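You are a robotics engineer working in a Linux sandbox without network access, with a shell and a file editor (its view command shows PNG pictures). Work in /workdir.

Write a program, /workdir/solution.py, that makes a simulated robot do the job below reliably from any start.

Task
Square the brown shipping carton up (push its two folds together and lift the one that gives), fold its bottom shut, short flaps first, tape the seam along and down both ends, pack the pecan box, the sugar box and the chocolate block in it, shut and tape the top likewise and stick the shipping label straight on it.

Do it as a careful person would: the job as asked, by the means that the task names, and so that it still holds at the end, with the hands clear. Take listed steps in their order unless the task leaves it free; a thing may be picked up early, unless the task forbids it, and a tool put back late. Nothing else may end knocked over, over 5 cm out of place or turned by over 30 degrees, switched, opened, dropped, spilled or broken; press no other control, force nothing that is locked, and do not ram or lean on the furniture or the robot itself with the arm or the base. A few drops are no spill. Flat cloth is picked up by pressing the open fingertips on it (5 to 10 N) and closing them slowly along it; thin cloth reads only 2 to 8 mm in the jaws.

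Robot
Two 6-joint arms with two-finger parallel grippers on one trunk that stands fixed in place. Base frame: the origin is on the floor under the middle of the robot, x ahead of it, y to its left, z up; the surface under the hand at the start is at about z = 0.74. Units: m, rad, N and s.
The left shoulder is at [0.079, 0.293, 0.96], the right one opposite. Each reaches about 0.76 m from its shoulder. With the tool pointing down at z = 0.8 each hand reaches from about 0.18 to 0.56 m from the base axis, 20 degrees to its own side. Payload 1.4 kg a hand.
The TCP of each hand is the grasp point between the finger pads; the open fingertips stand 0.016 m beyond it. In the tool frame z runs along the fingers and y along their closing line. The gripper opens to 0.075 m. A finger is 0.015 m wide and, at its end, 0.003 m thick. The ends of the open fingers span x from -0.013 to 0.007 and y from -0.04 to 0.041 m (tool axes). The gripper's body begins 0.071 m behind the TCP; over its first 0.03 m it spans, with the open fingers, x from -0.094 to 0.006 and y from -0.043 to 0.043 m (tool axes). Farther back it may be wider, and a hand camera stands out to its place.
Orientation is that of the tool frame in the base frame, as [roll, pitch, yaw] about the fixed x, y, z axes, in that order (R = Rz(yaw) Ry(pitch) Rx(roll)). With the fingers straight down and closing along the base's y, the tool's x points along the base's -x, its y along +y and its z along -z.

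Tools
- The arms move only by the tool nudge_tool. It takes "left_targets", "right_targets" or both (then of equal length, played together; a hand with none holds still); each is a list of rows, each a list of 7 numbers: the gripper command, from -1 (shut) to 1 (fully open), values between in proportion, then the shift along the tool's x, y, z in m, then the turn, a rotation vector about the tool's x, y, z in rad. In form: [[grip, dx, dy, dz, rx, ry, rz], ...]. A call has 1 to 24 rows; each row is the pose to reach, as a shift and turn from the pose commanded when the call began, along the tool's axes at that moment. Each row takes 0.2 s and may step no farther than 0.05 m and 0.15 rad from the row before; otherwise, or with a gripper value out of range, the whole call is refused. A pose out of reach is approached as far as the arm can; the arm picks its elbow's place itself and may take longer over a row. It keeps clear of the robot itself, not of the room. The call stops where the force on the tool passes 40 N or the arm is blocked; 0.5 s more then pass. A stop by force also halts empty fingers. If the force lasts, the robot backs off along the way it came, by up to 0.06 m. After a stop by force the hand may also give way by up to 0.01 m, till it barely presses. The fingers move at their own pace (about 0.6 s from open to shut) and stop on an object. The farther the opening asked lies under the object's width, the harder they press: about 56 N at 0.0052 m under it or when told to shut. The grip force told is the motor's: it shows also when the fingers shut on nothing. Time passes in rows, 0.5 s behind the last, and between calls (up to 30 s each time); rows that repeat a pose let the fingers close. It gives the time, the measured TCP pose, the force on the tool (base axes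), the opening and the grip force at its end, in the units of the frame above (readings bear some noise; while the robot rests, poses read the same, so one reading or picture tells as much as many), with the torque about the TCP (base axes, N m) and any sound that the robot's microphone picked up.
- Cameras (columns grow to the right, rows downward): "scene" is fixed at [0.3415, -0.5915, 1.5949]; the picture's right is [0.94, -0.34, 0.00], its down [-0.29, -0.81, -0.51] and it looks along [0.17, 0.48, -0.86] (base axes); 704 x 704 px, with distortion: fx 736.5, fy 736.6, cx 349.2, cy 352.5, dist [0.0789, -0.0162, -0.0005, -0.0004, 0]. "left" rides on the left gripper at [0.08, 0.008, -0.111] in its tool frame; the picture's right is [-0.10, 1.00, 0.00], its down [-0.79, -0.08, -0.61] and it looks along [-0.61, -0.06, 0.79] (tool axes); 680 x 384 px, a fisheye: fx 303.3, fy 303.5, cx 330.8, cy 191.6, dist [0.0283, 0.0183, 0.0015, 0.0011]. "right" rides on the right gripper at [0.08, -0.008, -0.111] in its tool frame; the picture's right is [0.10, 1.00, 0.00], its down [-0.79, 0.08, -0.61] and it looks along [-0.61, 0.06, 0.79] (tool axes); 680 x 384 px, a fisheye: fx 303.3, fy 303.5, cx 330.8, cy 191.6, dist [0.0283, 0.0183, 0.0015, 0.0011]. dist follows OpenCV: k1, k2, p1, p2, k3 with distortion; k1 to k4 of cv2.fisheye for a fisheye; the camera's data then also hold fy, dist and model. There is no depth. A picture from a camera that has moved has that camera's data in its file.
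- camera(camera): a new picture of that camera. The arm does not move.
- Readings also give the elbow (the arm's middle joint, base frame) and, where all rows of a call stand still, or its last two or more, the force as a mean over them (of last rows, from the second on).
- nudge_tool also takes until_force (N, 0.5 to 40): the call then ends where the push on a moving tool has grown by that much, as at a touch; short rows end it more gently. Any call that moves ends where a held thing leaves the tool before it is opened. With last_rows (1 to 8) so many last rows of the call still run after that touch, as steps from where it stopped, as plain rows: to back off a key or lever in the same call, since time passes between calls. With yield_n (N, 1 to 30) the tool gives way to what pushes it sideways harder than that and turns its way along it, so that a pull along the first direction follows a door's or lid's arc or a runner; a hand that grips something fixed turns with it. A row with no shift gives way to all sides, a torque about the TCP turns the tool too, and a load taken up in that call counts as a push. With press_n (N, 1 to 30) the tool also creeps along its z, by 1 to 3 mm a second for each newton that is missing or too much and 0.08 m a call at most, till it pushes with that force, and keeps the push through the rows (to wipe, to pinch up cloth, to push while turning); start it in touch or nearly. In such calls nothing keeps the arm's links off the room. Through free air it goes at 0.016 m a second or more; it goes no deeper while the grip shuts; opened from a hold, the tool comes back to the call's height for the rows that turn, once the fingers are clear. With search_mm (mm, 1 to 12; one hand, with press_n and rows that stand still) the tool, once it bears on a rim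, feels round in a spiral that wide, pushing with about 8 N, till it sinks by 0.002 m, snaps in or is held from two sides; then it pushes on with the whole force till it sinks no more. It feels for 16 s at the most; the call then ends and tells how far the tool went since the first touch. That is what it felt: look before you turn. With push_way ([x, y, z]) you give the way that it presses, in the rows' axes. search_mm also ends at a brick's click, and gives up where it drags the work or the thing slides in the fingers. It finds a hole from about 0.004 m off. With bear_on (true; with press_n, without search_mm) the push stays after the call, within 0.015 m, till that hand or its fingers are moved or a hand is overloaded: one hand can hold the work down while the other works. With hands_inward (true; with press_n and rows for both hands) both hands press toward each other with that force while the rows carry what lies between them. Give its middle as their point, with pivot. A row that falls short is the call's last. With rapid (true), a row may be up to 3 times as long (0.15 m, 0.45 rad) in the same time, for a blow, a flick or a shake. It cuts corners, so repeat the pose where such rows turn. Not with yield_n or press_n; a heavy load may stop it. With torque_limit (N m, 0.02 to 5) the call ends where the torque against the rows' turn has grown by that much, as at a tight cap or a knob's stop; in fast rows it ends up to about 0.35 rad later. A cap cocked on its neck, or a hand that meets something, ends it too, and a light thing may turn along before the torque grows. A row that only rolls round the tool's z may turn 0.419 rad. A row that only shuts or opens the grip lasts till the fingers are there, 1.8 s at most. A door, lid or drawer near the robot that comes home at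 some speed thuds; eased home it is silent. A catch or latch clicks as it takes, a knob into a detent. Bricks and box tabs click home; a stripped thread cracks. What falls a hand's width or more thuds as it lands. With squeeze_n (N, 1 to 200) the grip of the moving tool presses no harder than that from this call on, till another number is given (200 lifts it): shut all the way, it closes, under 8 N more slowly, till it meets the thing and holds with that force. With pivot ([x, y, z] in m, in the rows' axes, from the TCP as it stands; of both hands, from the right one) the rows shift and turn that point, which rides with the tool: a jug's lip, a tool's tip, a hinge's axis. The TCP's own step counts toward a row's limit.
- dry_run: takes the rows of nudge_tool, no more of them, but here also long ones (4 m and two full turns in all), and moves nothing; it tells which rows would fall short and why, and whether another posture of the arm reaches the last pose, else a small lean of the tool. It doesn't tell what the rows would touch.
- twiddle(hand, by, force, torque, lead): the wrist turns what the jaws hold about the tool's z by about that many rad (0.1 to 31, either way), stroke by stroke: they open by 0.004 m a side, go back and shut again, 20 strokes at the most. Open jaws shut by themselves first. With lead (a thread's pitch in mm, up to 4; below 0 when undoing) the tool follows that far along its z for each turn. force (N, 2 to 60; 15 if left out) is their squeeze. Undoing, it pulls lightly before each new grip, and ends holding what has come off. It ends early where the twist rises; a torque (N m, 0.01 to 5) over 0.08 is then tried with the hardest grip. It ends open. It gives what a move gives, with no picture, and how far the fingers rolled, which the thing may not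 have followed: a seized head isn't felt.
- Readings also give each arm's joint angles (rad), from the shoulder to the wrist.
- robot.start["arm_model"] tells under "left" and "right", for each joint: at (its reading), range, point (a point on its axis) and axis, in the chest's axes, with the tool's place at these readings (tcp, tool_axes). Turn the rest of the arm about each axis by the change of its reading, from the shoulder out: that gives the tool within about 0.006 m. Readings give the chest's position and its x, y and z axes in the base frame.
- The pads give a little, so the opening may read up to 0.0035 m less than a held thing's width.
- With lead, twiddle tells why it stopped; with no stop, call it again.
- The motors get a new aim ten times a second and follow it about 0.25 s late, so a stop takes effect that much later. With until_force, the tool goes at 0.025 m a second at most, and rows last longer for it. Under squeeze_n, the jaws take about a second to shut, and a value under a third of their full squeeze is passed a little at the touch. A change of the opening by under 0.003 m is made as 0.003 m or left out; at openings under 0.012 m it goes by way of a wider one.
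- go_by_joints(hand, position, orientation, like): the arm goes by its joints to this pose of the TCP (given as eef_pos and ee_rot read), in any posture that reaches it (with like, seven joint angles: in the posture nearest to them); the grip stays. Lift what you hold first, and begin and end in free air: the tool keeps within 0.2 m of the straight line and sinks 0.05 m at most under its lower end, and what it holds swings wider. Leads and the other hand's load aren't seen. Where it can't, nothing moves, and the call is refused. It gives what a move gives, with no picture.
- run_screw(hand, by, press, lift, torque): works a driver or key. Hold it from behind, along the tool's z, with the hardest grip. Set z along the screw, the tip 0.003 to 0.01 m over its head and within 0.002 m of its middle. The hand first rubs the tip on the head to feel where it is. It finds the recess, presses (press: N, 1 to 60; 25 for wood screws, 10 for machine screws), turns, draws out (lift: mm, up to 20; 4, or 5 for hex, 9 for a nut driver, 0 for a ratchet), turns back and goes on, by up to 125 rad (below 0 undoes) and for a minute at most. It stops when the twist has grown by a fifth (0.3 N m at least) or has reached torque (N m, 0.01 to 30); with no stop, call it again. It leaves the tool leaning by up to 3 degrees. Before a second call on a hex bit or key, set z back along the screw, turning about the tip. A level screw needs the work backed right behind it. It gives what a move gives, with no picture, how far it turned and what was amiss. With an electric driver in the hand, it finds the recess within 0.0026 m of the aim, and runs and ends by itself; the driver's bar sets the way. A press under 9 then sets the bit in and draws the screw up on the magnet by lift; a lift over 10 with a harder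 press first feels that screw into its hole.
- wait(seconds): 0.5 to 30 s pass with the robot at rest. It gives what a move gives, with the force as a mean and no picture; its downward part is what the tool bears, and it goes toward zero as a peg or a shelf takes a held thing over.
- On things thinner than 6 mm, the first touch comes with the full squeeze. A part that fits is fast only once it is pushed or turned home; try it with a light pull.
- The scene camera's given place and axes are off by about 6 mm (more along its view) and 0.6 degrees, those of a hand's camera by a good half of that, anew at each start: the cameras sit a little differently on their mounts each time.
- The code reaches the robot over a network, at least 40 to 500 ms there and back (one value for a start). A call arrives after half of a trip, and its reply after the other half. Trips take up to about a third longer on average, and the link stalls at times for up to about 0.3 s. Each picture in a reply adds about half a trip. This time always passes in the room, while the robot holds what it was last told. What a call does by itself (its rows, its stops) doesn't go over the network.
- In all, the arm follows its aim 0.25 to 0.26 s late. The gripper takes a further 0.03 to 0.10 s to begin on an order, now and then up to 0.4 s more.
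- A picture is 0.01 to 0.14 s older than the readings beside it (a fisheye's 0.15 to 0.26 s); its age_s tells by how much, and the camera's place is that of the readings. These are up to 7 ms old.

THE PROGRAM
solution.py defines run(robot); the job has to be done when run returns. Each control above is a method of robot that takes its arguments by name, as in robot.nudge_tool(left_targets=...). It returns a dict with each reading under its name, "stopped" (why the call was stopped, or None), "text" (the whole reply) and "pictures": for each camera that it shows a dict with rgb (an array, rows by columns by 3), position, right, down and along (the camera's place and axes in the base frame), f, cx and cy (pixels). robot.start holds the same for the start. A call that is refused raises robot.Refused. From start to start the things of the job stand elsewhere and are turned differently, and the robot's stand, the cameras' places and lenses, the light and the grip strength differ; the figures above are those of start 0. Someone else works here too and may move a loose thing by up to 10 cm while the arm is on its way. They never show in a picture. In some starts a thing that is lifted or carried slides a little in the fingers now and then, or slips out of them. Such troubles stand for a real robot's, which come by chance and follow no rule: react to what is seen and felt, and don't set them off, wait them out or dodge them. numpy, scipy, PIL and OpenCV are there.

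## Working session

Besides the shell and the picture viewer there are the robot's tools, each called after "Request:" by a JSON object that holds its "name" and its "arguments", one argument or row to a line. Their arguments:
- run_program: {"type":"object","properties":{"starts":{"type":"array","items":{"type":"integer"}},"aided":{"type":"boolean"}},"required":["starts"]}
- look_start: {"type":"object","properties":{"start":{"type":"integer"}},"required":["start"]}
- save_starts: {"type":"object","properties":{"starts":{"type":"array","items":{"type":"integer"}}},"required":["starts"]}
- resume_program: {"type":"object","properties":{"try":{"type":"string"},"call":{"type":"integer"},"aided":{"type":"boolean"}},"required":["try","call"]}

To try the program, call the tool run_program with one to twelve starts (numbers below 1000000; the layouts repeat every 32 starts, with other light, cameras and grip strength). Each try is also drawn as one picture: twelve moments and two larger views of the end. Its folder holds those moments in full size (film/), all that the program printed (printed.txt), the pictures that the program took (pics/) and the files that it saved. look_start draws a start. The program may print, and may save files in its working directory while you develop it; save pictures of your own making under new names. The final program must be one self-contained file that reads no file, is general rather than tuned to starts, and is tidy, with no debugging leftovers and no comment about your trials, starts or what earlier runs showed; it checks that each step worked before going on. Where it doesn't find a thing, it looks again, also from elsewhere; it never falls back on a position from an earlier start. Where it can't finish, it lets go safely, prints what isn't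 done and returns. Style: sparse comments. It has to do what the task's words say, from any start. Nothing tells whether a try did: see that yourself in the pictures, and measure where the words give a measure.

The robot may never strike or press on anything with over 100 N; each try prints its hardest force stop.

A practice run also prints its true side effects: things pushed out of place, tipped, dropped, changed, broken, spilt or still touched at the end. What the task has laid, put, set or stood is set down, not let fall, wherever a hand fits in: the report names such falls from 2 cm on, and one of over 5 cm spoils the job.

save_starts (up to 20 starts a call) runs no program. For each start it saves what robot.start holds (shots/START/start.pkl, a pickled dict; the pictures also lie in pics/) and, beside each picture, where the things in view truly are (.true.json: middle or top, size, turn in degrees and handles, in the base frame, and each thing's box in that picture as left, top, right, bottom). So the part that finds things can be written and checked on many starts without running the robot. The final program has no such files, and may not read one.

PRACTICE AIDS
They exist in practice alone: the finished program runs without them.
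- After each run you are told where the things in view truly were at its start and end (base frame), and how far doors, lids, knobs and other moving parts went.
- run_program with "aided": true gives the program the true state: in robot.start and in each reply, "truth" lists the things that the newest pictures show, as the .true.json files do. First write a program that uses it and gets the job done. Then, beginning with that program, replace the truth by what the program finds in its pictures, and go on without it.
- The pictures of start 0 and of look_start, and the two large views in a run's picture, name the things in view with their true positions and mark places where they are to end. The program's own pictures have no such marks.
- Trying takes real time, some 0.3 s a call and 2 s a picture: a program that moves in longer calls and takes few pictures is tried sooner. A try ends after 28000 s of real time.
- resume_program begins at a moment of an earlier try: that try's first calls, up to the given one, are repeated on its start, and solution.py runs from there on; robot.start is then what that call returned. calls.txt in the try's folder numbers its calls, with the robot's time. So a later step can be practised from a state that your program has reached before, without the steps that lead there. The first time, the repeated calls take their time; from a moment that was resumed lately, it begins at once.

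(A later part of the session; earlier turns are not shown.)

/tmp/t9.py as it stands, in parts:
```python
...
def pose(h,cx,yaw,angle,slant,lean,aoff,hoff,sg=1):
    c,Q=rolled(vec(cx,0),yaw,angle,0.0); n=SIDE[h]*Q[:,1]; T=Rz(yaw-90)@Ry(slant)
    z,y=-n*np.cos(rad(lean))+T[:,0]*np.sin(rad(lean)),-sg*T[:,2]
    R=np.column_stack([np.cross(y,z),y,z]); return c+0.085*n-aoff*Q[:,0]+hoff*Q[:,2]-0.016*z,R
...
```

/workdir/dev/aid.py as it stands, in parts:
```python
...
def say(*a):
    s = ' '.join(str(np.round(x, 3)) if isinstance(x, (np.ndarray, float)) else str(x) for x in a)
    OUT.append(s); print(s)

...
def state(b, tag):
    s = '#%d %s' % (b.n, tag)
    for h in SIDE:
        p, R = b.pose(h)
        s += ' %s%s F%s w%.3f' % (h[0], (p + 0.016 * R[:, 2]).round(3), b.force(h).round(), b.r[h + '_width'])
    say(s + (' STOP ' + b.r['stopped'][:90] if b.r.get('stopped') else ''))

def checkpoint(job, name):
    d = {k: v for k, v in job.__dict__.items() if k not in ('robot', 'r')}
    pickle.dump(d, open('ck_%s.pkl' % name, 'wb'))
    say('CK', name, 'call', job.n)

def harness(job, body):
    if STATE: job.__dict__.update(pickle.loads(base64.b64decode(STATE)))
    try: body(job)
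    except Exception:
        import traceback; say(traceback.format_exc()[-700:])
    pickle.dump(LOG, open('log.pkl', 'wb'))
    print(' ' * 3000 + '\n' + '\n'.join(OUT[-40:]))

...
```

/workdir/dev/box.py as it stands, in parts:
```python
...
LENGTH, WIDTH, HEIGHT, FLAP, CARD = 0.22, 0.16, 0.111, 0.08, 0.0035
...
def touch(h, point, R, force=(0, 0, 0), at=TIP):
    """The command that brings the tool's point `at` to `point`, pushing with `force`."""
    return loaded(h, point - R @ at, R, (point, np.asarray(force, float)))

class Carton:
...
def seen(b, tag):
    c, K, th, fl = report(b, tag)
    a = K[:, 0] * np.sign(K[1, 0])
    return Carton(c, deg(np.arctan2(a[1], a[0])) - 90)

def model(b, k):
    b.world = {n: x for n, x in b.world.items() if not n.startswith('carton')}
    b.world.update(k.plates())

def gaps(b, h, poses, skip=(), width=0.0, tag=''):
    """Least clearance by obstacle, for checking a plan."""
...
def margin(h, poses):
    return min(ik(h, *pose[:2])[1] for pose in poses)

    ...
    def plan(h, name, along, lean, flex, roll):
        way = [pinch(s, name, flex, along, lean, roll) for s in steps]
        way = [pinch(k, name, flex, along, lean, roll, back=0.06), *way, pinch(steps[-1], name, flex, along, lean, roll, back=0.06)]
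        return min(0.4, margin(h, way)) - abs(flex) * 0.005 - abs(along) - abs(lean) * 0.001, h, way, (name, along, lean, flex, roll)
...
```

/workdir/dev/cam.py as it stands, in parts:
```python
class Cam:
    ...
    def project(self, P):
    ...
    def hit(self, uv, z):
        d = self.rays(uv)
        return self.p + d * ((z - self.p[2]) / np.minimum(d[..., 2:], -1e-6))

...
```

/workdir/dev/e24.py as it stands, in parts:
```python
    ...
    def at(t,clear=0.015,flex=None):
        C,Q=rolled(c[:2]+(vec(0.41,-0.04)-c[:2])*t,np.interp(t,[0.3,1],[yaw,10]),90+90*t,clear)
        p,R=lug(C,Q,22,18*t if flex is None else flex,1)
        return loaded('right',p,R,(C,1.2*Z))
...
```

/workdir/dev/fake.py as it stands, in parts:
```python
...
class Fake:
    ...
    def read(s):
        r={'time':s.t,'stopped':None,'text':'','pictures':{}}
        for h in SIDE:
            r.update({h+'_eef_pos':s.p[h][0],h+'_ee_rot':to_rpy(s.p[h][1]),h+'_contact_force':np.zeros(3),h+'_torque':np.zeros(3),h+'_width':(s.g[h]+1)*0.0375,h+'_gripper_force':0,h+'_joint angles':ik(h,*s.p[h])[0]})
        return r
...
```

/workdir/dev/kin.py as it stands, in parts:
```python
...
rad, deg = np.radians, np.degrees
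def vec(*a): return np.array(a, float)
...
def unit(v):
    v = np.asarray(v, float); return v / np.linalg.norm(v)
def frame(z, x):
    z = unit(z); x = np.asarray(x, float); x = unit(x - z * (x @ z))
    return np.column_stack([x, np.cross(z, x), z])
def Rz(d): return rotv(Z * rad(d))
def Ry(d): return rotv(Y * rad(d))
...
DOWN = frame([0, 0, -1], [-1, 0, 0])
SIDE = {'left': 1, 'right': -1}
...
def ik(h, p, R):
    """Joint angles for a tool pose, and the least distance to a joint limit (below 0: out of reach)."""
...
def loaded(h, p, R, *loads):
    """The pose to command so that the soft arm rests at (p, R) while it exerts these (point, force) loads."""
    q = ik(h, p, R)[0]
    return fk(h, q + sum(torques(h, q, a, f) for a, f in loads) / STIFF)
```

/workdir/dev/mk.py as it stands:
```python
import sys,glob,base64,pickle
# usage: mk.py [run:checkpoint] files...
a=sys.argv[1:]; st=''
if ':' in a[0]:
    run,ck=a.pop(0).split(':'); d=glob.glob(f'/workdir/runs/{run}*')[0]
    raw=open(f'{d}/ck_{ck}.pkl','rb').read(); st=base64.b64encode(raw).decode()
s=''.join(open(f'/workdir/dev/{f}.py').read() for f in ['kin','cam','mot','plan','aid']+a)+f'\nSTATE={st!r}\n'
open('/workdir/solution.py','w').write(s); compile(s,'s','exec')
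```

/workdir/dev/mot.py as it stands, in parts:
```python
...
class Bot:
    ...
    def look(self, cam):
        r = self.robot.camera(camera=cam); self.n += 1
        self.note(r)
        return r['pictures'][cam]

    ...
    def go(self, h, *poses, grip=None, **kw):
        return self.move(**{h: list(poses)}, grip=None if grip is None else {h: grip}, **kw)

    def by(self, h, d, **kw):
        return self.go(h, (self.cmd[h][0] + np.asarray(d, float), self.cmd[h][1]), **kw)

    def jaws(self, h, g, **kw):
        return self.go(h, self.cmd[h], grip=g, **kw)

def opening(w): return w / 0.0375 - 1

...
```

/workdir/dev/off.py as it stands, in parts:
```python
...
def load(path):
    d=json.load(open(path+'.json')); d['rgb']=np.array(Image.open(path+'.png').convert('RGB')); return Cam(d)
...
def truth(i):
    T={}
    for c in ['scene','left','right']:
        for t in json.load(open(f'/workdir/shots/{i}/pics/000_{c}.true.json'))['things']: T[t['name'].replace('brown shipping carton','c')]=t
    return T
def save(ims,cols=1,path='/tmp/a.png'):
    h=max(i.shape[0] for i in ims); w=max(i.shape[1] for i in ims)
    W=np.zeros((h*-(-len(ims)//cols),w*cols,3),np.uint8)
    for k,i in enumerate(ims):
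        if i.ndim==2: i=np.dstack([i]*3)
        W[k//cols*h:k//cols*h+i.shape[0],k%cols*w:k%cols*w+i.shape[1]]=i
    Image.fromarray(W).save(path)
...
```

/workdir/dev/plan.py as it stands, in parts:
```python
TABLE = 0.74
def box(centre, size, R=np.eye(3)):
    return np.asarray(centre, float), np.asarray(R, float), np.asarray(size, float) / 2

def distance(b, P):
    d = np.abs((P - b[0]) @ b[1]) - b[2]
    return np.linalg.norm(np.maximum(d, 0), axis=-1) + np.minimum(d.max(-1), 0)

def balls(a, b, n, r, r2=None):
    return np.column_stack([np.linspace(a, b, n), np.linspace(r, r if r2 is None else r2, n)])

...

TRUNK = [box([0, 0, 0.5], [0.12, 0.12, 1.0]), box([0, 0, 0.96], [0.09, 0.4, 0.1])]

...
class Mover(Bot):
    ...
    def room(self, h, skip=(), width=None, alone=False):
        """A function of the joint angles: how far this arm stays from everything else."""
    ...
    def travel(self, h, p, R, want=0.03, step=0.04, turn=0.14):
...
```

View /tmp/a.png

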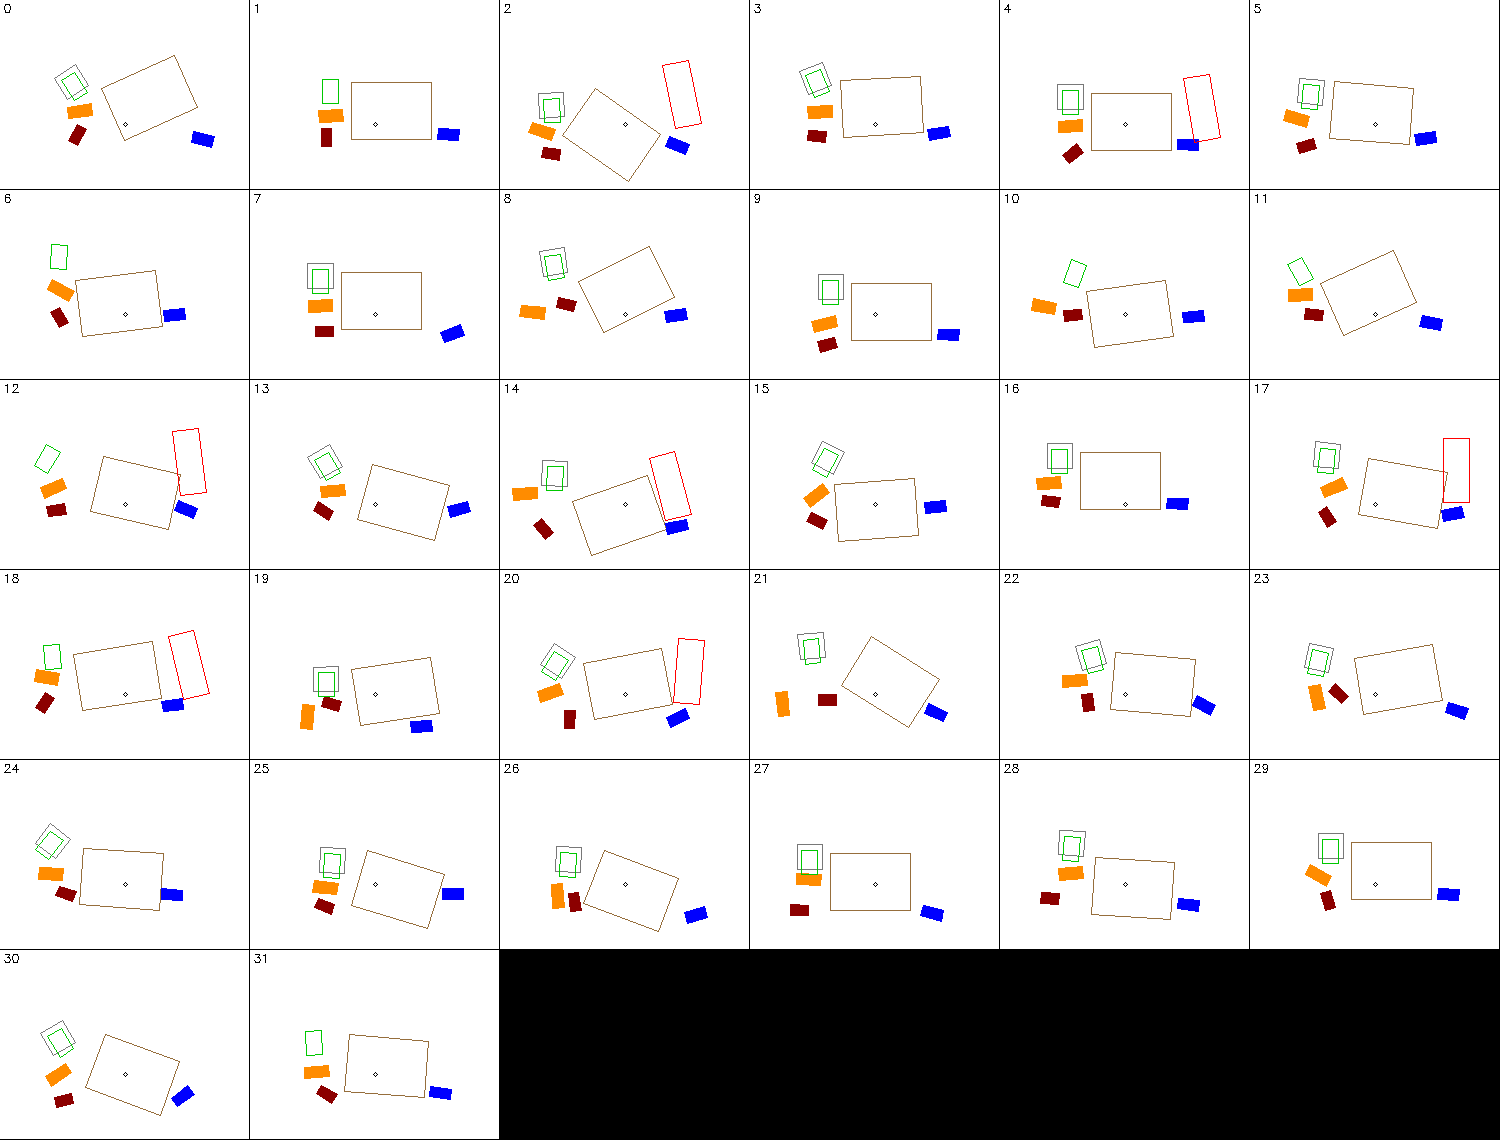

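```bash
cd /workdir; cat > dev/pk.py <<'E'
GOODS = {'pecan box': ('left', (0.115, 0.055, 0.045)), 'sugar box': ('right', (0.10, 0.052, 0.044)), 'chocolate block': ('left', (0.085, 0.05, 0.026))}
STOW = {'pecan box': dict(u=0.012, v=0.046, tilt=12, off=-0.03, lean=14), 'sugar box': dict(u=0.052, v=-0.023, tilt=20, off=0.018, lean=0),
        'chocolate block': dict(u=-0.054, v=-0.023, tilt=20, off=0.02, lean=0)}
FLOOR = TABLE + 2 * CARD

def goods_grip(name):
    """The tool's pose in the frame of the thing, whose x points to the camera's side."""
    s = STOW[name]; t = rad(s['tilt'])
    return vec(s['off'], 0, GOODS[name][1][2] / 2 - 0.003), frame(vec(-np.sin(t), 0, -np.cos(t)), X)

def stow(k, name, up, weight=0):
    h, size = GOODS[name]; s = STOW[name]; p, R = goods_grip(name)
    inside = np.interp(up, [0.02, 0.1], [1, 0])
    extra = np.interp(up, [0.08, 0.19], [0, 22 - s['tilt']])
    lean = s['lean'] + np.interp(up, [0.12, 0.2], [0, 8 if not s['lean'] else 0])
    G = k.R @ Ry(-lean) @ Rz(90 * SIDE[h]) @ Ry(extra)
    c = k.at(s['v'] * (0.5 + 0.5 * inside), s['u'] - SIDE[h] * 0.001 * extra, 0)
    c[2] = FLOOR + size[2] / 2 + size[1] / 2 * np.sin(rad(lean)) + up
    return loaded(h, c + G @ p, G @ R, (c, weight * Z))
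E
cat > dev/e25.py <<'E'
def item(b,name):
    for c in ('scene','left','right'):
        b.truth={}; b.look(c); t=b.truth.get(name)
        if t: say(name,t['centre'],t['yaw'],t['tilt']); return vec(*t['centre']),Rz(t['yaw'])
def body(b):
    k=seen(b,'start'); model(b,k)
    b.world['label']=box([0.518,0.31,0.815],[0.114,0.076,0.002])
    p=vec(0.43,0.316,0.785); R=Ry(-15)@DOWN
    b.jaws('left',-1); b.travel('left',*touch('left',p+0.04*Z,R)); b.go('left',touch('left',p,R,-7*Z),touch('left',p-0.04*X,R,-7*Z-3*X),touch('left',p-0.04*X,R),touch('left',p-0.04*X+0.04*Z,R),step=0.01)
    for name,key in (('pecan box','pecan'),('sugar box','sugar'),('chocolate block','choc')):
        h,size=GOODS[name]; del b.world[key]
        c,G=item(b,name) if 'Fake' not in str(b.robot) else {'pecan':(vec(0.4,0.316,0.762),Rz(87)),'sugar':(vec(0.275,-0.273,0.762),Rz(75)),'choc':(vec(0.29,0.36,0.753),Rz(88))}[key]
        p,R=goods_grip(name); wide=opening(size[1]+0.016)
        G=max((G,G@Rz(180)),key=lambda G:margin(h,[(c+G@p+z*Z,G@R) for z in (0,0.06)]))
        b.world[key]=box(c,size,G); b.jaws(h,wide); b.travel(h,c+G@p+0.05*Z,G@R); b.go(h,(c+G@p,G@R),step=0.015); b.jaws(h,-1,squeeze_n=30); state(b,'grip')
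        del b.world[key]
        B=balls([-size[0]/2+0.02,0,0],[size[0]/2-0.02,0,0],4,0.034); b.held[h]=np.column_stack([(B[:,:3]-p)@R,B[:,3]])
        b.go(h,(c+G@p+0.06*Z,G@R)); b.travel(h,*stow(k,name,0.21,2)); state(b,'over'); item(b,name); b.look(h)
        b.held[h]=np.zeros((0,4))
        gaps(b,h,[stow(k,name,z) for z in np.linspace(0,0.21,12)],width=size[1]+0.006)
        b.go(h,*[stow(k,name,z,2) for z in np.linspace(0.19,0.02,8)],step=0.02); state(b,'low'); say(b.cmd[h][0]-b.pose(h)[0])
        b.go(h,stow(k,name,-0.004),step=0.008); state(b,'down'); say(b.cmd[h][0]-b.pose(h)[0]); b.look('scene')
        b.jaws(h,opening(size[1]+0.008))
        p,R=b.cmd[h]
        b.go(h,(p+0.03*(k.R@Ry(-STOW[name]['lean'])@Z),R),*[stow(k,name,z) for z in (0.1,0.15,0.19)],step=0.02); item(b,name)
        b.travel(h,vec(0.33,0.3*SIDE[h],1.03),Ry(-25)@DOWN); k=seen(b,'in'); model(b,k)
    b.look('scene'); checkpoint(b,'packed')
def run(robot): harness(Mover(robot),body)
E
python3 dev/mk.py 058:up box pk e25; python3 dev/fake.py 0.395 -0.051 0.797 103 1
```

```text
  gaps  left {'margin': 0.192, 'flap left': 0.005, 'flap right': 0.007, 'wall right': 0.007, 'flap far': -0.005, 'wall far': -0.004}
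[ 0. -0.  0.]
[ 0. -0.  0.]
  gaps  right {'margin': 0.371, 'flap left': 0.001, 'wall left': 0.008, 'flap right': 0.009, 'wall right': 0.015, 'flap near': 0.001, 'wall near': 0.001}
[-0.  0.  0.]
[-0. -0.  0.]
  gaps  left {'margin': 0.297, 'table': 0.013, 'flap left': 0.009, 'wall left': 0.009, 'flap right': 0.001, 'wall right': 0.001, 'flap near': 0.002, 'wall near': 0.002}
[0. 0. 0.]
[0. 0. 0.]
CK packed call 384
```

Request:
{"name": "resume_program", "arguments": {
  "try": "058_start27",
  "call": 321,
  "aided": true
}}

```text
start 27: the program ran to its end; ended at 563 s after 58 calls; force stops 0; side effects: none; picture: runs/059_start27/film.png
truly, at the start (base frame, m): brown shipping carton middle [0.425, 0.1, 0.742], turned -90.0 degrees; pecan box middle [0.436, 0.316, 0.762], turned 87.0 degrees; brown shipping carton inside top [0.375, 0.1, 0.823], turned -90.0 degrees; sugar box middle [0.275, -0.273, 0.762], turned 75.0 degrees; chocolate block middle [0.29, 0.36, 0.753], turned -92.0 degrees; shipping label middle [0.518, 0.31, 0.815], turned -90.0 degrees; brown shipping carton back bottom flap middle [0.329, -0.06, 0.751], turned to 0.0 degrees (shut 90.0, open 0.0); brown shipping carton right bottom flap middle [0.333, -0.09, 0.745], turned to -0.0 degrees (shut 90.0, open 0.0); brown shipping carton left bottom flap middle [0.333, 0.13, 0.748], turned to 0.0 degrees (shut 90.0, open 0.0); brown shipping carton back wall middle [0.425, -0.06, 0.751], turned to 178.0 degrees (shut 90.0, open 0.0); brown shipping carton front bottom flap middle [0.329, 0.1, 0.742], turned to 0.0 degrees (shut 90.0, open 0.0); brown shipping carton left wall middle [0.425, 0.13, 0.748], turned to 2.0 degrees (shut 90.0, open 0.0); label feeder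 middle [0.544, 0.31, 0.777], turned -90.0 degrees; brown shipping carton right wall middle [0.425, -0.09, 0.745], turned to 2.0 degrees (shut 90.0, open 0.0); brown shipping carton left top flap middle [0.517, 0.13, 0.748], turned to 0.0 degrees (shut 90.0, open 0.0); brown shipping carton back top flap middle [0.521, -0.06, 0.751], turned to 0.0 degrees (shut 90.0, open 0.0)
truly, at the end (base frame, m): brown shipping carton middle [0.325, -0.135, 0.797], turned 108.0 degrees; pecan box middle [0.446, -0.094, 0.775], turned -73.0 degrees; sugar box middle [0.279, -0.195, 0.762], turned 76.0 degrees; chocolate block middle [0.355, 0.26, 0.753], turned -148.0 degrees; shipping label middle [0.518, 0.31, 0.815], turned -90.0 degrees; brown shipping carton left top flap middle [0.438, -0.22, 0.89], turned to -1.4 degrees (shut 90.0, open 0.0); brown shipping carton front top flap middle [0.325, -0.135, 0.894], turned to 0.7 degrees (shut 90.0, open 0.0); brown shipping carton left wall middle [0.438, -0.219, 0.797], turned to 92.2 degrees (shut 90.0, open 0.0); brown shipping carton back top flap middle [0.479, -0.092, 0.894], turned to 5.2 degrees (shut 90.0, open 0.0); brown shipping carton left bottom flap middle [0.427, -0.18, 0.746], turned to 89.8 degrees (shut 90.0, open 0.0); brown shipping carton right top flap middle [0.369, -0.006, 0.89], turned to -0.6 degrees (shut 90.0, open 0.0); red tape gun middle [0.525, -0.337, 0.769], turned 75.0 degrees; label feeder middle [0.544, 0.31, 0.777], turned -90.0 degrees; brown shipping carton back wall middle [0.483, -0.091, 0.797], turned to 87.8 degrees (shut 90.0, open 0.0); brown shipping carton right wall middle [0.37, -0.006, 0.797], turned to 92.2 degrees (shut 90.0, open 0.0)
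truly, parts that move: brown shipping carton back bottom flap turns from 90 (shut) to 0 (open) degrees: 0 at the start, 0 to 90.3 on the way, 90.1 at the end; brown shipping carton right bottom flap turns from 90 (shut) to 0 (open) degrees: -0 at the start, -0 to 89.9 on the way, 89.8 at the end; brown shipping carton left bottom flap turns from 90 (shut) to 0 (open) degrees: 0 at the start, 0 to 91.5 on the way, 89.8 at the end; brown shipping carton back wall turns from 90 (shut) to 0 (open) degrees: 178 at the start, 87.8 to 178 on the way, 87.8 at the end; brown shipping carton front bottom flap turns from 90 (shut) to 0 (open) degrees: 0 at the start, 0 to 90.2 on the way, 90.1 at the end; brown shipping carton left wall turns from 90 (shut) to 0 (open) degrees: 2 at the start, 2 to 92.2 on the way, 92.2 at the end; brown shipping carton right wall turns from 90 (shut) to 0 (open) degrees: 2 at the start, 2 to 92.2 on the way, 92.2 at the end; brown shipping carton left top flap turns from 90 (shut) to 0 (open) degrees: 0 at the start, -5.9 to 2.1 on the way, -1.4 at the end
                                                                                                                                                                                                                                                                                                                                        
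start c [ 0.395 -0.05   0.797] a [ 0.23 -0.97 -0.  ] h [-0. -0.  1.] th 92 bt5 fb90
pecan box [0.415, 0.319, 0.767] 90.0 90
#330 grip l[0.415 0.351 0.772] F[-0. -0.  0.] w0.045 r[ 0.339 -0.299  1.015] F[ 0. -0.  0.] w0.053
#333 over l[ 0.423 -0.075  1.   ] F[-3.  2. -1.] w0.044 r[ 0.339 -0.299  1.015] F[0. 1. 0.] w0.053
pecan box [0.414, -0.054, 0.989] -79.0 74
#336 low l[ 0.445 -0.062  0.806] F[ 1. -0. -2.] w0.044 r[ 0.339 -0.299  1.015] F[ 1. -1.  1.] w0.053
[0.003 0.    0.002]
#337 down l[ 0.442 -0.063  0.787] F[ 2. -2.  3.] w0.044 r[ 0.339 -0.3    1.015] F[-1.  1. -0.] w0.053
[ 0.002  0.002 -0.011]
pecan box [0.436, -0.036, 0.775] -77.0 90
in c [ 0.395 -0.05   0.797] a [ 0.23 -0.97 -0.  ] h [-0. -0.  1.] th 92 bt5 fb90 lb90
sugar box [0.275, -0.273, 0.762] 75.0 0
#348 grip l[0.338 0.301 1.014] F[ 1. -0.  0.] w0.063 r[ 0.271 -0.284  0.766] F[-0. -0.  0.] w0.000
#350 over l[0.338 0.301 1.014] F[-0. -0.  1.] w0.063 r[ 0.381 -0.012  0.995] F[-2. -2. -1.] w0.000
sugar box [0.279, -0.195, 0.762] 76.0 0
#353 low l[0.337 0.301 1.014] F[ 0. -1.  0.] w0.063 r[ 0.369 -0.015  0.799] F[-0.  0. -0.] w0.000
[-0.002  0.003 -0.   ]
#354 down l[0.337 0.301 1.014] F[ 1. -0.  1.] w0.063 r[ 0.365 -0.016  0.773] F[-0.  0. -1.] w0.000
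[-0.002 -0.001 -0.004]
sugar box [0.279, -0.195, 0.762] 76.0 0
in c [ 0.396 -0.055  0.797] a [ 0.24 -0.97 -0.  ] h [-0. -0.  1.] th 92 bt5 fb90 lb90 lt-2
chocolate block [0.29, 0.36, 0.753] -92.0 0
#365 grip l[0.289 0.344 0.749] F[-0. -0.  1.] w0.050 r[ 0.336 -0.298  1.015] F[-0.  0. -0.] w0.060
#367 over l[0.365 0.237 0.854] F[ 1. -0. -1.] w0.026 r[ 0.336 -0.298  1.015] F[ 0.  0. -1.] w0.060 STOP stopped in row 7 (left hand): the held thing left the tool; the commanded pose is now the 
chocolate block [0.355, 0.26, 0.753] -148.0 0
#371 low l[ 0.403 -0.105  0.824] F[ 2.  0. 16.] w0.000 r[ 0.336 -0.298  1.015] F[0. 0. 0.] w0.060
[-0.013  0.    -0.04 ]
#372 down l[ 0.408 -0.103  0.822] F[-2.  0. 22.] w0.000 r[ 0.336 -0.298  1.015] F[-0. -0.  0.] w0.060
[-0.023  0.004 -0.07 ]
chocolate block [0.355, 0.26, 0.753] -148.0 0
in c [ 0.404 -0.113  0.797] a [ 0.31 -0.95 -0.  ] h [-0. -0.  1.] th 92 bt5 fb90 lb90
CK packed call 379
```

```bash
cd /workdir; cat > dev/e25.py <<'E'
def item(b,name):
    for c in ('scene','left','right'):
        b.truth={}; b.look(c); t=b.truth.get(name)
        if t: say(name,t['centre'],t['yaw'],t['tilt']); return vec(*t['centre']),Rz(t['yaw'])
def options(b,name,c,G):
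    h,size=GOODS[name]; p,R=goods_grip(name); room=b.room(h,(name,'table'),size[1]+0.014,True); out=[]
    rim=c+np.array([[x*size[0]/2,y*size[1]/2,0] for x in np.linspace(-1,1,7) for y in (-1,1)])@G.T; rim[:,2]=b.world['label'][0][2]
    for G in (G,G@Rz(180)):
        Q=[ik(h,c+G@p+z*Z,G@R) for z in (0,0.03,0.06)]
        out.append((min(min(room(q) for q,m in Q)-0.006,distance(b.world['label'],rim).min()-0.008,(min(m for q,m in Q)-0.1)*0.05),G))
    return max(out,key=lambda o:o[0])
def drag(b,name,c,G):
    h,size=GOODS[name]; best=[]
    for a,d in itertools.product((-35,-15,15,35,145,165,195,215),(0.04,0.06,0.08)):
        s=G@Rz(a)@X*d
        rim=c+s+np.array([[x*size[0]/2,y*size[1]/2,0] for x in np.linspace(-1,1,7) for y in (-1,0,1)])@G.T
        free=min(distance(x,rim).min() for n,x in b.world.items() if n not in (name,'table'))
        best.append((min(options(b,name,c+s,G)[0],0.012,free)-0.02*d,s))
    m,s=max(best,key=lambda o:o[0]); say('drag',m,s)
    p=c+size[2]/2*Z; R=Ry(-20)@DOWN; f=unit(s)*3
    b.jaws(h,-1); b.travel(h,*touch(h,p+0.04*Z,R)); b.go(h,touch(h,p,R,-7*Z),touch(h,p+s,R,-7*Z+f),touch(h,p+s,R),touch(h,p+s+0.04*Z,R),step=0.01)
def fetch(b,k,name):
    h,size=GOODS[name]; p,R=goods_grip(name)
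    for attempt in range(6):
        b.held[h]=np.zeros((0,4))
        c,G=item(b,name); b.world[name]=box(c,size,G); m,G=options(b,name,c,G)
        if m<0: drag(b,name,c,G); continue
        b.jaws(h,opening(size[1]+0.016)); b.travel(h,c+G@p+0.05*Z,G@R)
        if np.linalg.norm(item(b,name)[0]-c)>0.005: continue
        b.go(h,(c+G@p,G@R),step=0.015); b.jaws(h,-1,squeeze_n=40); state(b,'grip')
        if abs(b.r[h+'_width']-size[1])>0.005: b.jaws(h,1); b.by(h,0.06*Z); continue
        del b.world[name]
        B=balls([-size[0]/2+0.02,0,0],[size[0]/2-0.02,0,0],4,0.034); b.held[h]=np.column_stack([(B[:,:3]-p)@R,B[:,3]])
        if b.go(h,(c+G@p+0.06*Z,G@R)) and b.travel(h,*stow(k,name,0.21,2)): b.held[h]=np.zeros((0,4)); return
        state(b,'lost')
def body(b):
    k=seen(b,'start'); model(b,k)
    b.world['label']=box([0.518,0.31,0.815],[0.114,0.076,0.002]); b.world['feeder']=box([0.544,0.31,0.777],[0.118,0.12,0.075])
    for name,key in (('pecan box','pecan'),('sugar box','sugar'),('chocolate block','choc')): b.world[name]=b.world.pop(key)
    for name,(h,size) in GOODS.items():
        fetch(b,k,name); b.look(h)
        b.go(h,*[stow(k,name,z,2) for z in np.linspace(0.19,0.02,8)],step=0.02); say('low',b.cmd[h][0]-b.pose(h)[0])
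        b.go(h,stow(k,name,-0.004),step=0.008); say('down',b.cmd[h][0]-b.pose(h)[0]); b.look(h)
        b.jaws(h,opening(size[1]+0.008))
        p,R=b.cmd[h]
        b.go(h,(p+0.03*(k.R@Ry(-STOW[name]['lean'])@Z),R),*[stow(k,name,z) for z in (0.1,0.15,0.19)],step=0.02); c,G=item(b,name)
        b.travel(h,vec(0.33,0.3*SIDE[h],1.03),Ry(-25)@DOWN); k=seen(b,'in'); model(b,k); say('  rel',k.R.T@(c-k.c))
    b.look('scene'); checkpoint(b,'packed')
def run(robot): harness(Mover(robot),body)
E
python3 dev/mk.py 058:up box pk e25
```

```text
(no output)
```

Request:
{"name": "resume_program", "arguments": {
  "try": "058_start27",
  "call": 321,
  "aided": true
}}

```text
start 27: the program ran to its end; ended at 517 s after 31 calls; force stops 0; side effects: kit sugar is still touched; picture: runs/060_start27/film.png
truly, at the start (base frame, m): brown shipping carton middle [0.425, 0.1, 0.742], turned -90.0 degrees; pecan box middle [0.436, 0.316, 0.762], turned 87.0 degrees; brown shipping carton inside top [0.375, 0.1, 0.823], turned -90.0 degrees; sugar box middle [0.275, -0.273, 0.762], turned 75.0 degrees; chocolate block middle [0.29, 0.36, 0.753], turned -92.0 degrees; shipping label middle [0.518, 0.31, 0.815], turned -90.0 degrees; brown shipping carton back bottom flap middle [0.329, -0.06, 0.751], turned to 0.0 degrees (shut 90.0, open 0.0); brown shipping carton right bottom flap middle [0.333, -0.09, 0.745], turned to -0.0 degrees (shut 90.0, open 0.0); brown shipping carton left bottom flap middle [0.333, 0.13, 0.748], turned to 0.0 degrees (shut 90.0, open 0.0); brown shipping carton back wall middle [0.425, -0.06, 0.751], turned to 178.0 degrees (shut 90.0, open 0.0); brown shipping carton front bottom flap middle [0.329, 0.1, 0.742], turned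 to 0.0 degrees (shut 90.0, open 0.0); brown shipping carton left wall middle [0.425, 0.13, 0.748], turned to 2.0 degrees (shut 90.0, open 0.0); label feeder middle [0.544, 0.31, 0.777], turned -90.0 degrees; brown shipping carton right wall middle [0.425, -0.09, 0.745], turned to 2.0 degrees (shut 90.0, open 0.0); brown shipping carton left top flap middle [0.517, 0.13, 0.748], turned to 0.0 degrees (shut 90.0, open 0.0); brown shipping carton back top flap middle [0.521, -0.06, 0.751], turned to 0.0 degrees (shut 90.0, open 0.0)
truly, at the end (base frame, m): brown shipping carton middle [0.314, -0.066, 0.797], turned 103.0 degrees; pecan box middle [0.437, -0.035, 0.77], turned -76.0 degrees; brown shipping carton inside top [0.394, -0.047, 0.748], turned 103.0 degrees; sugar box middle [0.278, -0.203, 0.762], turned 76.0 degrees; chocolate block middle [0.29, 0.36, 0.753], turned -92.0 degrees; shipping label middle [0.518, 0.31, 0.815], turned -90.0 degrees; brown shipping carton left wall middle [0.42, -0.159, 0.797], turned to 92.2 degrees (shut 90.0, open 0.0); brown shipping carton front top flap middle [0.315, -0.066, 0.894], turned to 0.8 degrees (shut 90.0, open 0.0); brown shipping carton left bottom flap middle [0.412, -0.119, 0.746], turned to 89.9 degrees (shut 90.0, open 0.0); brown shipping carton left top flap middle [0.42, -0.16, 0.89], turned to -0.7 degrees (shut 90.0, open 0.0); brown shipping carton front bottom flap middle [0.354, -0.056, 0.742], turned to 90.2 degrees (shut 90.0, open 0.0); brown shipping carton back bottom flap middle [0.435, -0.044, 0.742], turned to 90.2 degrees (shut 90.0, open 0.0); brown shipping carton right bottom flap middle [0.377, 0.019, 0.746], turned to 89.9 degrees (shut 90.0, open 0.0); brown shipping carton back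 wall middle [0.475, -0.035, 0.797], turned to 87.8 degrees (shut 90.0, open 0.0); brown shipping carton right top flap middle [0.369, 0.058, 0.89], turned to 0.6 degrees (shut 90.0, open 0.0); red tape gun middle [0.525, -0.337, 0.769], turned 75.0 degrees
truly, parts that move: brown shipping carton back bottom flap turns from 90 (shut) to 0 (open) degrees: 0 at the start, 0 to 90.2 on the way, 90.2 at the end; brown shipping carton right bottom flap turns from 90 (shut) to 0 (open) degrees: -0 at the start, -0 to 89.9 on the way, 89.9 at the end; brown shipping carton left bottom flap turns from 90 (shut) to 0 (open) degrees: 0 at the start, 0 to 90 on the way, 89.9 at the end; brown shipping carton back wall turns from 90 (shut) to 0 (open) degrees: 178 at the start, 87.8 to 178 on the way, 87.8 at the end; brown shipping carton front bottom flap turns from 90 (shut) to 0 (open) degrees: 0 at the start, 0 to 90.2 on the way, 90.2 at the end; brown shipping carton left wall turns from 90 (shut) to 0 (open) degrees: 2 at the start, 2 to 92.2 on the way, 92.2 at the end; brown shipping carton right wall turns from 90 (shut) to 0 (open) degrees: 2 at the start, 2 to 92.2 on the way, 92.2 at the end; brown shipping carton left top flap turns from 90 (shut) to 0 (open) degrees: 0 at the start, -0.7 to 0 on the way, -0.7 at the end
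                                                                                                                                                                                                                                                                                                                                                                                                                                                                                                                                                                                                                                                                                                                                                                                                                                                                                                                                                                                                                                                                                                                                          
start c [ 0.395 -0.05   0.797] a [ 0.23 -0.97 -0.  ] h [-0. -0.  1.] th 92 bt5 fb90 lb90
pecan box [0.436, 0.316, 0.762] 87.0 0
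drag 0.011 [-0.032  0.051  0.   ]
pecan box [0.422, 0.365, 0.762] 87.0 0
pecan box [0.422, 0.365, 0.762] 87.0 0
#332 grip l[0.423 0.398 0.766] F[-0. -0.  0.] w0.054 r[ 0.339 -0.299  1.015] F[ 0. -0.  0.] w0.053
low [0.003 0.    0.002]
down [-0.     0.001 -0.011]
pecan box [0.437, -0.035, 0.77] -76.0 0
in c [ 0.395 -0.05   0.797] a [ 0.23 -0.97 -0.  ] h [-0. -0.  1.] th 92 bt5 fb90 lb90
  rel [ 0.044  0.005 -0.027]
sugar box [0.275, -0.273, 0.762] 75.0 0
sugar box [0.279, -0.195, 0.762] 76.0 0
sugar box [0.279, -0.195, 0.762] 76.0 0
drag 0.011 [-0.019 -0.035  0.   ]
(h,p+0.04*Z,R)); b.go(h,touch(h,p,R,-7*Z),touch(h,p+s,R,-7*Z+f),touch(h,p+s,R),touch(h,p+s+0.04*Z,R),step=0.01)
                                                    ~~~~^^^^^^^^^^^^^^^^^^^^^^^^^^^^^^^^^^^^^^^^^^^^^^^^^^^^^^^^^^^^^^^^^^^^^^^^^^^^^^^^^^^^^^^^^^
  File "solution.py", line 219, in go
    return self.move(**{h: list(poses)}, grip=None if grip is None else {h: grip}, **kw)
           ~~~~~~~~~^^^^^^^^^^^^^^^^^^^^^^^^^^^^^^^^^^^^^^^^^^^^^^^^^^^^^^^^^^^^^^^^^^^^
  File "solution.py", line 212, in move
    if short: raise RuntimeError(short[0])
              ^^^^^^^^^^^^^^^^^^^^^^^^^^^^
RuntimeError: row 13 (row 13: the arm would meet the robot's body; short by 0.009 m and 0.017 rad)
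```

```bash
cd /workdir; python3 - <<'E'
exec(open('/workdir/dev/off.py').read())
ims=[]
for i in range(32):
    c=load(f'/workdir/shots/{i}/pics/000_scene'); 
    uv=c.project(np.array([[0.06,-0.3,0.9],[0.06,0.3,0.9],[0,0,0.9]]))
    ok=((uv>30)&(uv<670)).all(1)
    if ok.sum()>=2: print(i,c.p.round(2),uv.round().tolist())
E
```

```text
2 [ 0.08 -0.03  1.74] [[562.0, 627.0], [87.0, 562.0], [314.0, 644.0]]
7 [ 0.01 -0.96  2.2 ] [[187.0, 502.0], [70.0, 234.0], [88.0, 368.0]]
9 [0.14 0.91 1.57] [[663.0, 229.0], [630.0, 554.0], [705.0, 367.0]]
10 [-0.14 -1.07  1.98] [[211.0, 511.0], [79.0, 269.0], [101.0, 388.0]]
13 [0.24 0.93 1.63] [[641.0, 206.0], [662.0, 528.0], [701.0, 342.0]]
14 [0.18 0.72 1.56] [[640.0, 151.0], [586.0, 462.0], [664.0, 289.0]]
15 [0.33 0.86 1.75] [[618.0, 173.0], [665.0, 522.0], [686.0, 322.0]]
```

View /workdir/runs/060_start27/film.png

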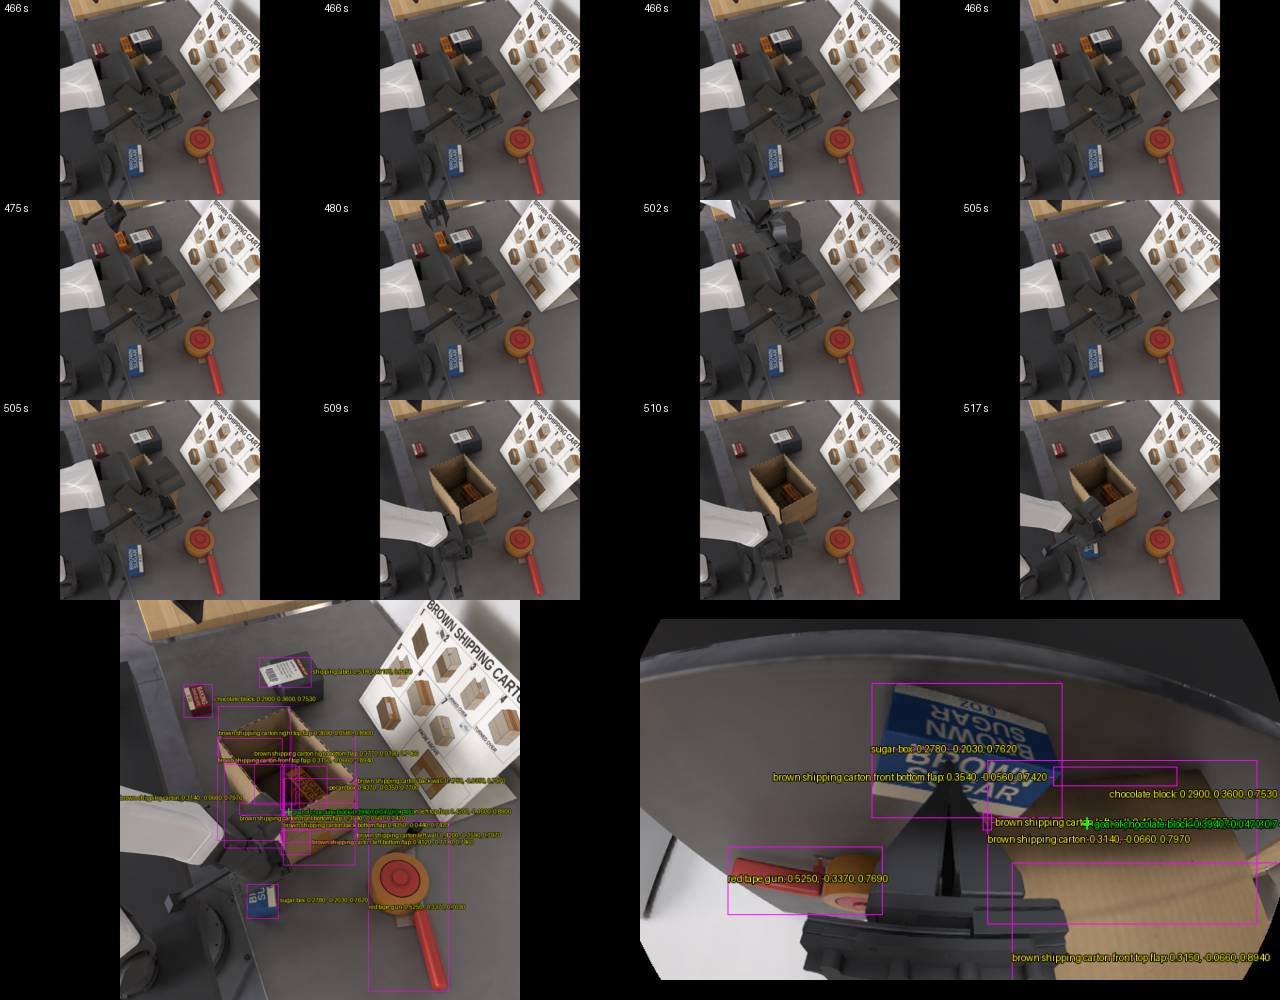

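```bash
cd /workdir; python3 - <<'E'
exec(open('/workdir/dev/off.py').read())
ims=[]
for i in (2,7,14):
    c=load(f'/workdir/shots/{i}/pics/000_scene'); im=np.clip(255*(c.rgb/255)**0.6,0,255).astype(np.uint8).copy()
    for z,col in ((0.89,(255,0,0)),):
        P=np.array([[0.125,0.37,z],[0.125,-0.37,z],[-0.05,-0.37,z],[-0.05,0.37,z]])
        cv2.polylines(im,[c.project(P).astype(np.int32)],True,col)
    ims.append(cv2.resize(im,(520,520),interpolation=cv2.INTER_AREA))
save(ims,3)
E
```

```text
(no output)
```

View /tmp/a.png

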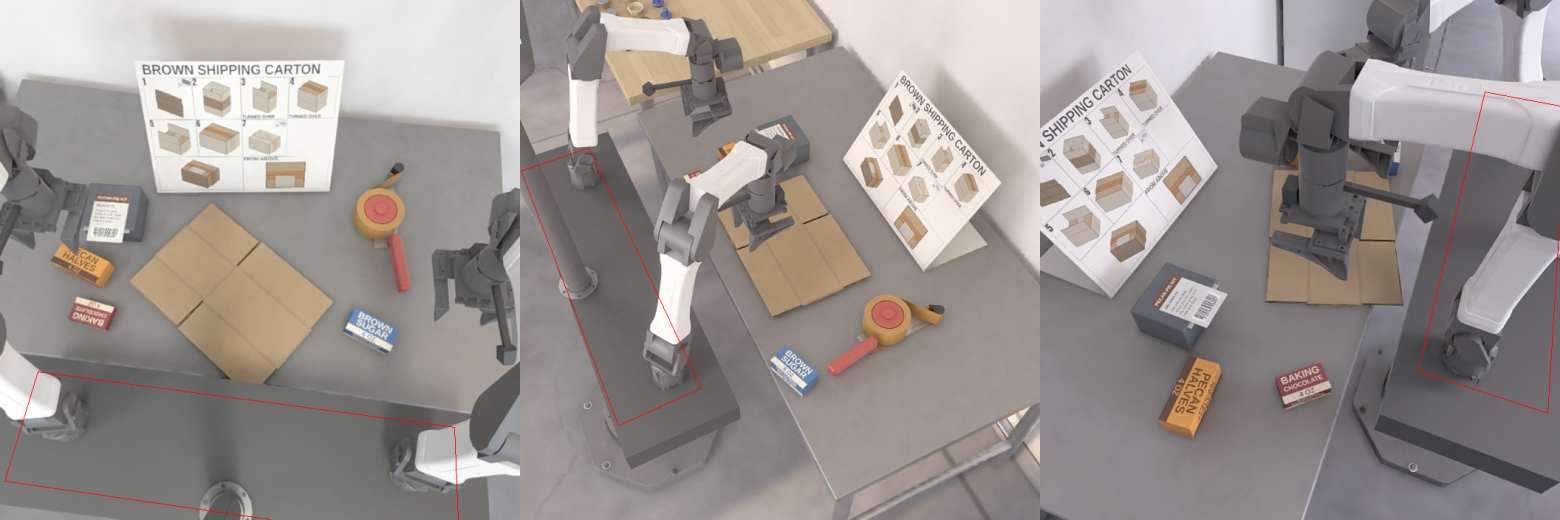

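```bash
cd /workdir; python3 - <<'E'
exec(open('/workdir/dev/off.py').read())
s=704/520
for i,pts in ((7,[(219,408),(111,448),(219,421)]),(14,[(341,413),(337,428),(440,90)]),(2,[(0,350),(470,415)])):
    c=load(f'/workdir/shots/{i}/pics/000_scene')
    for z in (0.893,0.85): print(i,z,c.hit(np.array(pts)*s,z).round(3).tolist())
E
```

```text
7 0.893 [[0.175, -0.444, 0.893], [-0.043, -0.425, 0.893], [0.164, -0.469, 0.893]]
7 0.85 [[0.181, -0.427, 0.85], [-0.045, -0.407, 0.85], [0.17, -0.452, 0.85]]
14 0.893 [[0.162, 0.451, 0.893], [0.162, 0.473, 0.893], [0.137, -0.371, 0.893]]
14 0.85 [[0.16, 0.434, 0.85], [0.16, 0.457, 0.85], [0.134, -0.442, 0.85]]
2 0.893 [[0.155, 0.447, 0.893], [0.149, -0.395, 0.893]]
2 0.85 [[0.159, 0.471, 0.85], [0.152, -0.414, 0.85]]
```

```bash
cd /workdir; python3 - <<'E'
s=open('dev/plan.py').read()
s=s.replace("TRUNK = [box([0, 0, 0.5], [0.12, 0.12, 1.0]), box([0, 0, 0.96], [0.09, 0.4, 0.1])]","TRUNK = [box([0, 0, 0.8], [0.1, 0.1, 1.6]), box([0.055, 0, 0.872], [0.21, 0.9, 0.044]), *(box([0.06, y, 0.95], [0.11, 0.11, 0.12]) for y in (-0.3, 0.3))]")
open('dev/plan.py','w').write(s)
s=open('dev/e25.py').read()
s=s.replace("p=c+size[2]/2*Z; R=Ry(-20)@DOWN; f=unit(s)*3","""p=c+size[2]/2*Z; f=unit(s)*3; room=b.room(h,(name,'table'),0.0,True)
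    def score(R):
        Q=[ik(h,*touch(h,x,R)) for x in (p+0.04*Z,p,p+s,p+s+0.04*Z)]
        return min(min(room(q),m*0.05) for q,m in Q)
    R=max((Rz(a)@Ry(-t)@DOWN for a in range(-120,121,30) for t in (0,15)),key=score); say('room',score(R))""")
s=s.replace("    for name,(h,size) in GOODS.items():\n","    for name,(h,size) in GOODS.items():\n        checkpoint(b,name[:3])\n")
open('dev/e25.py','w').write(s)
E
python3 dev/mk.py 058:up box pk e25
```

```text
(no output)
```

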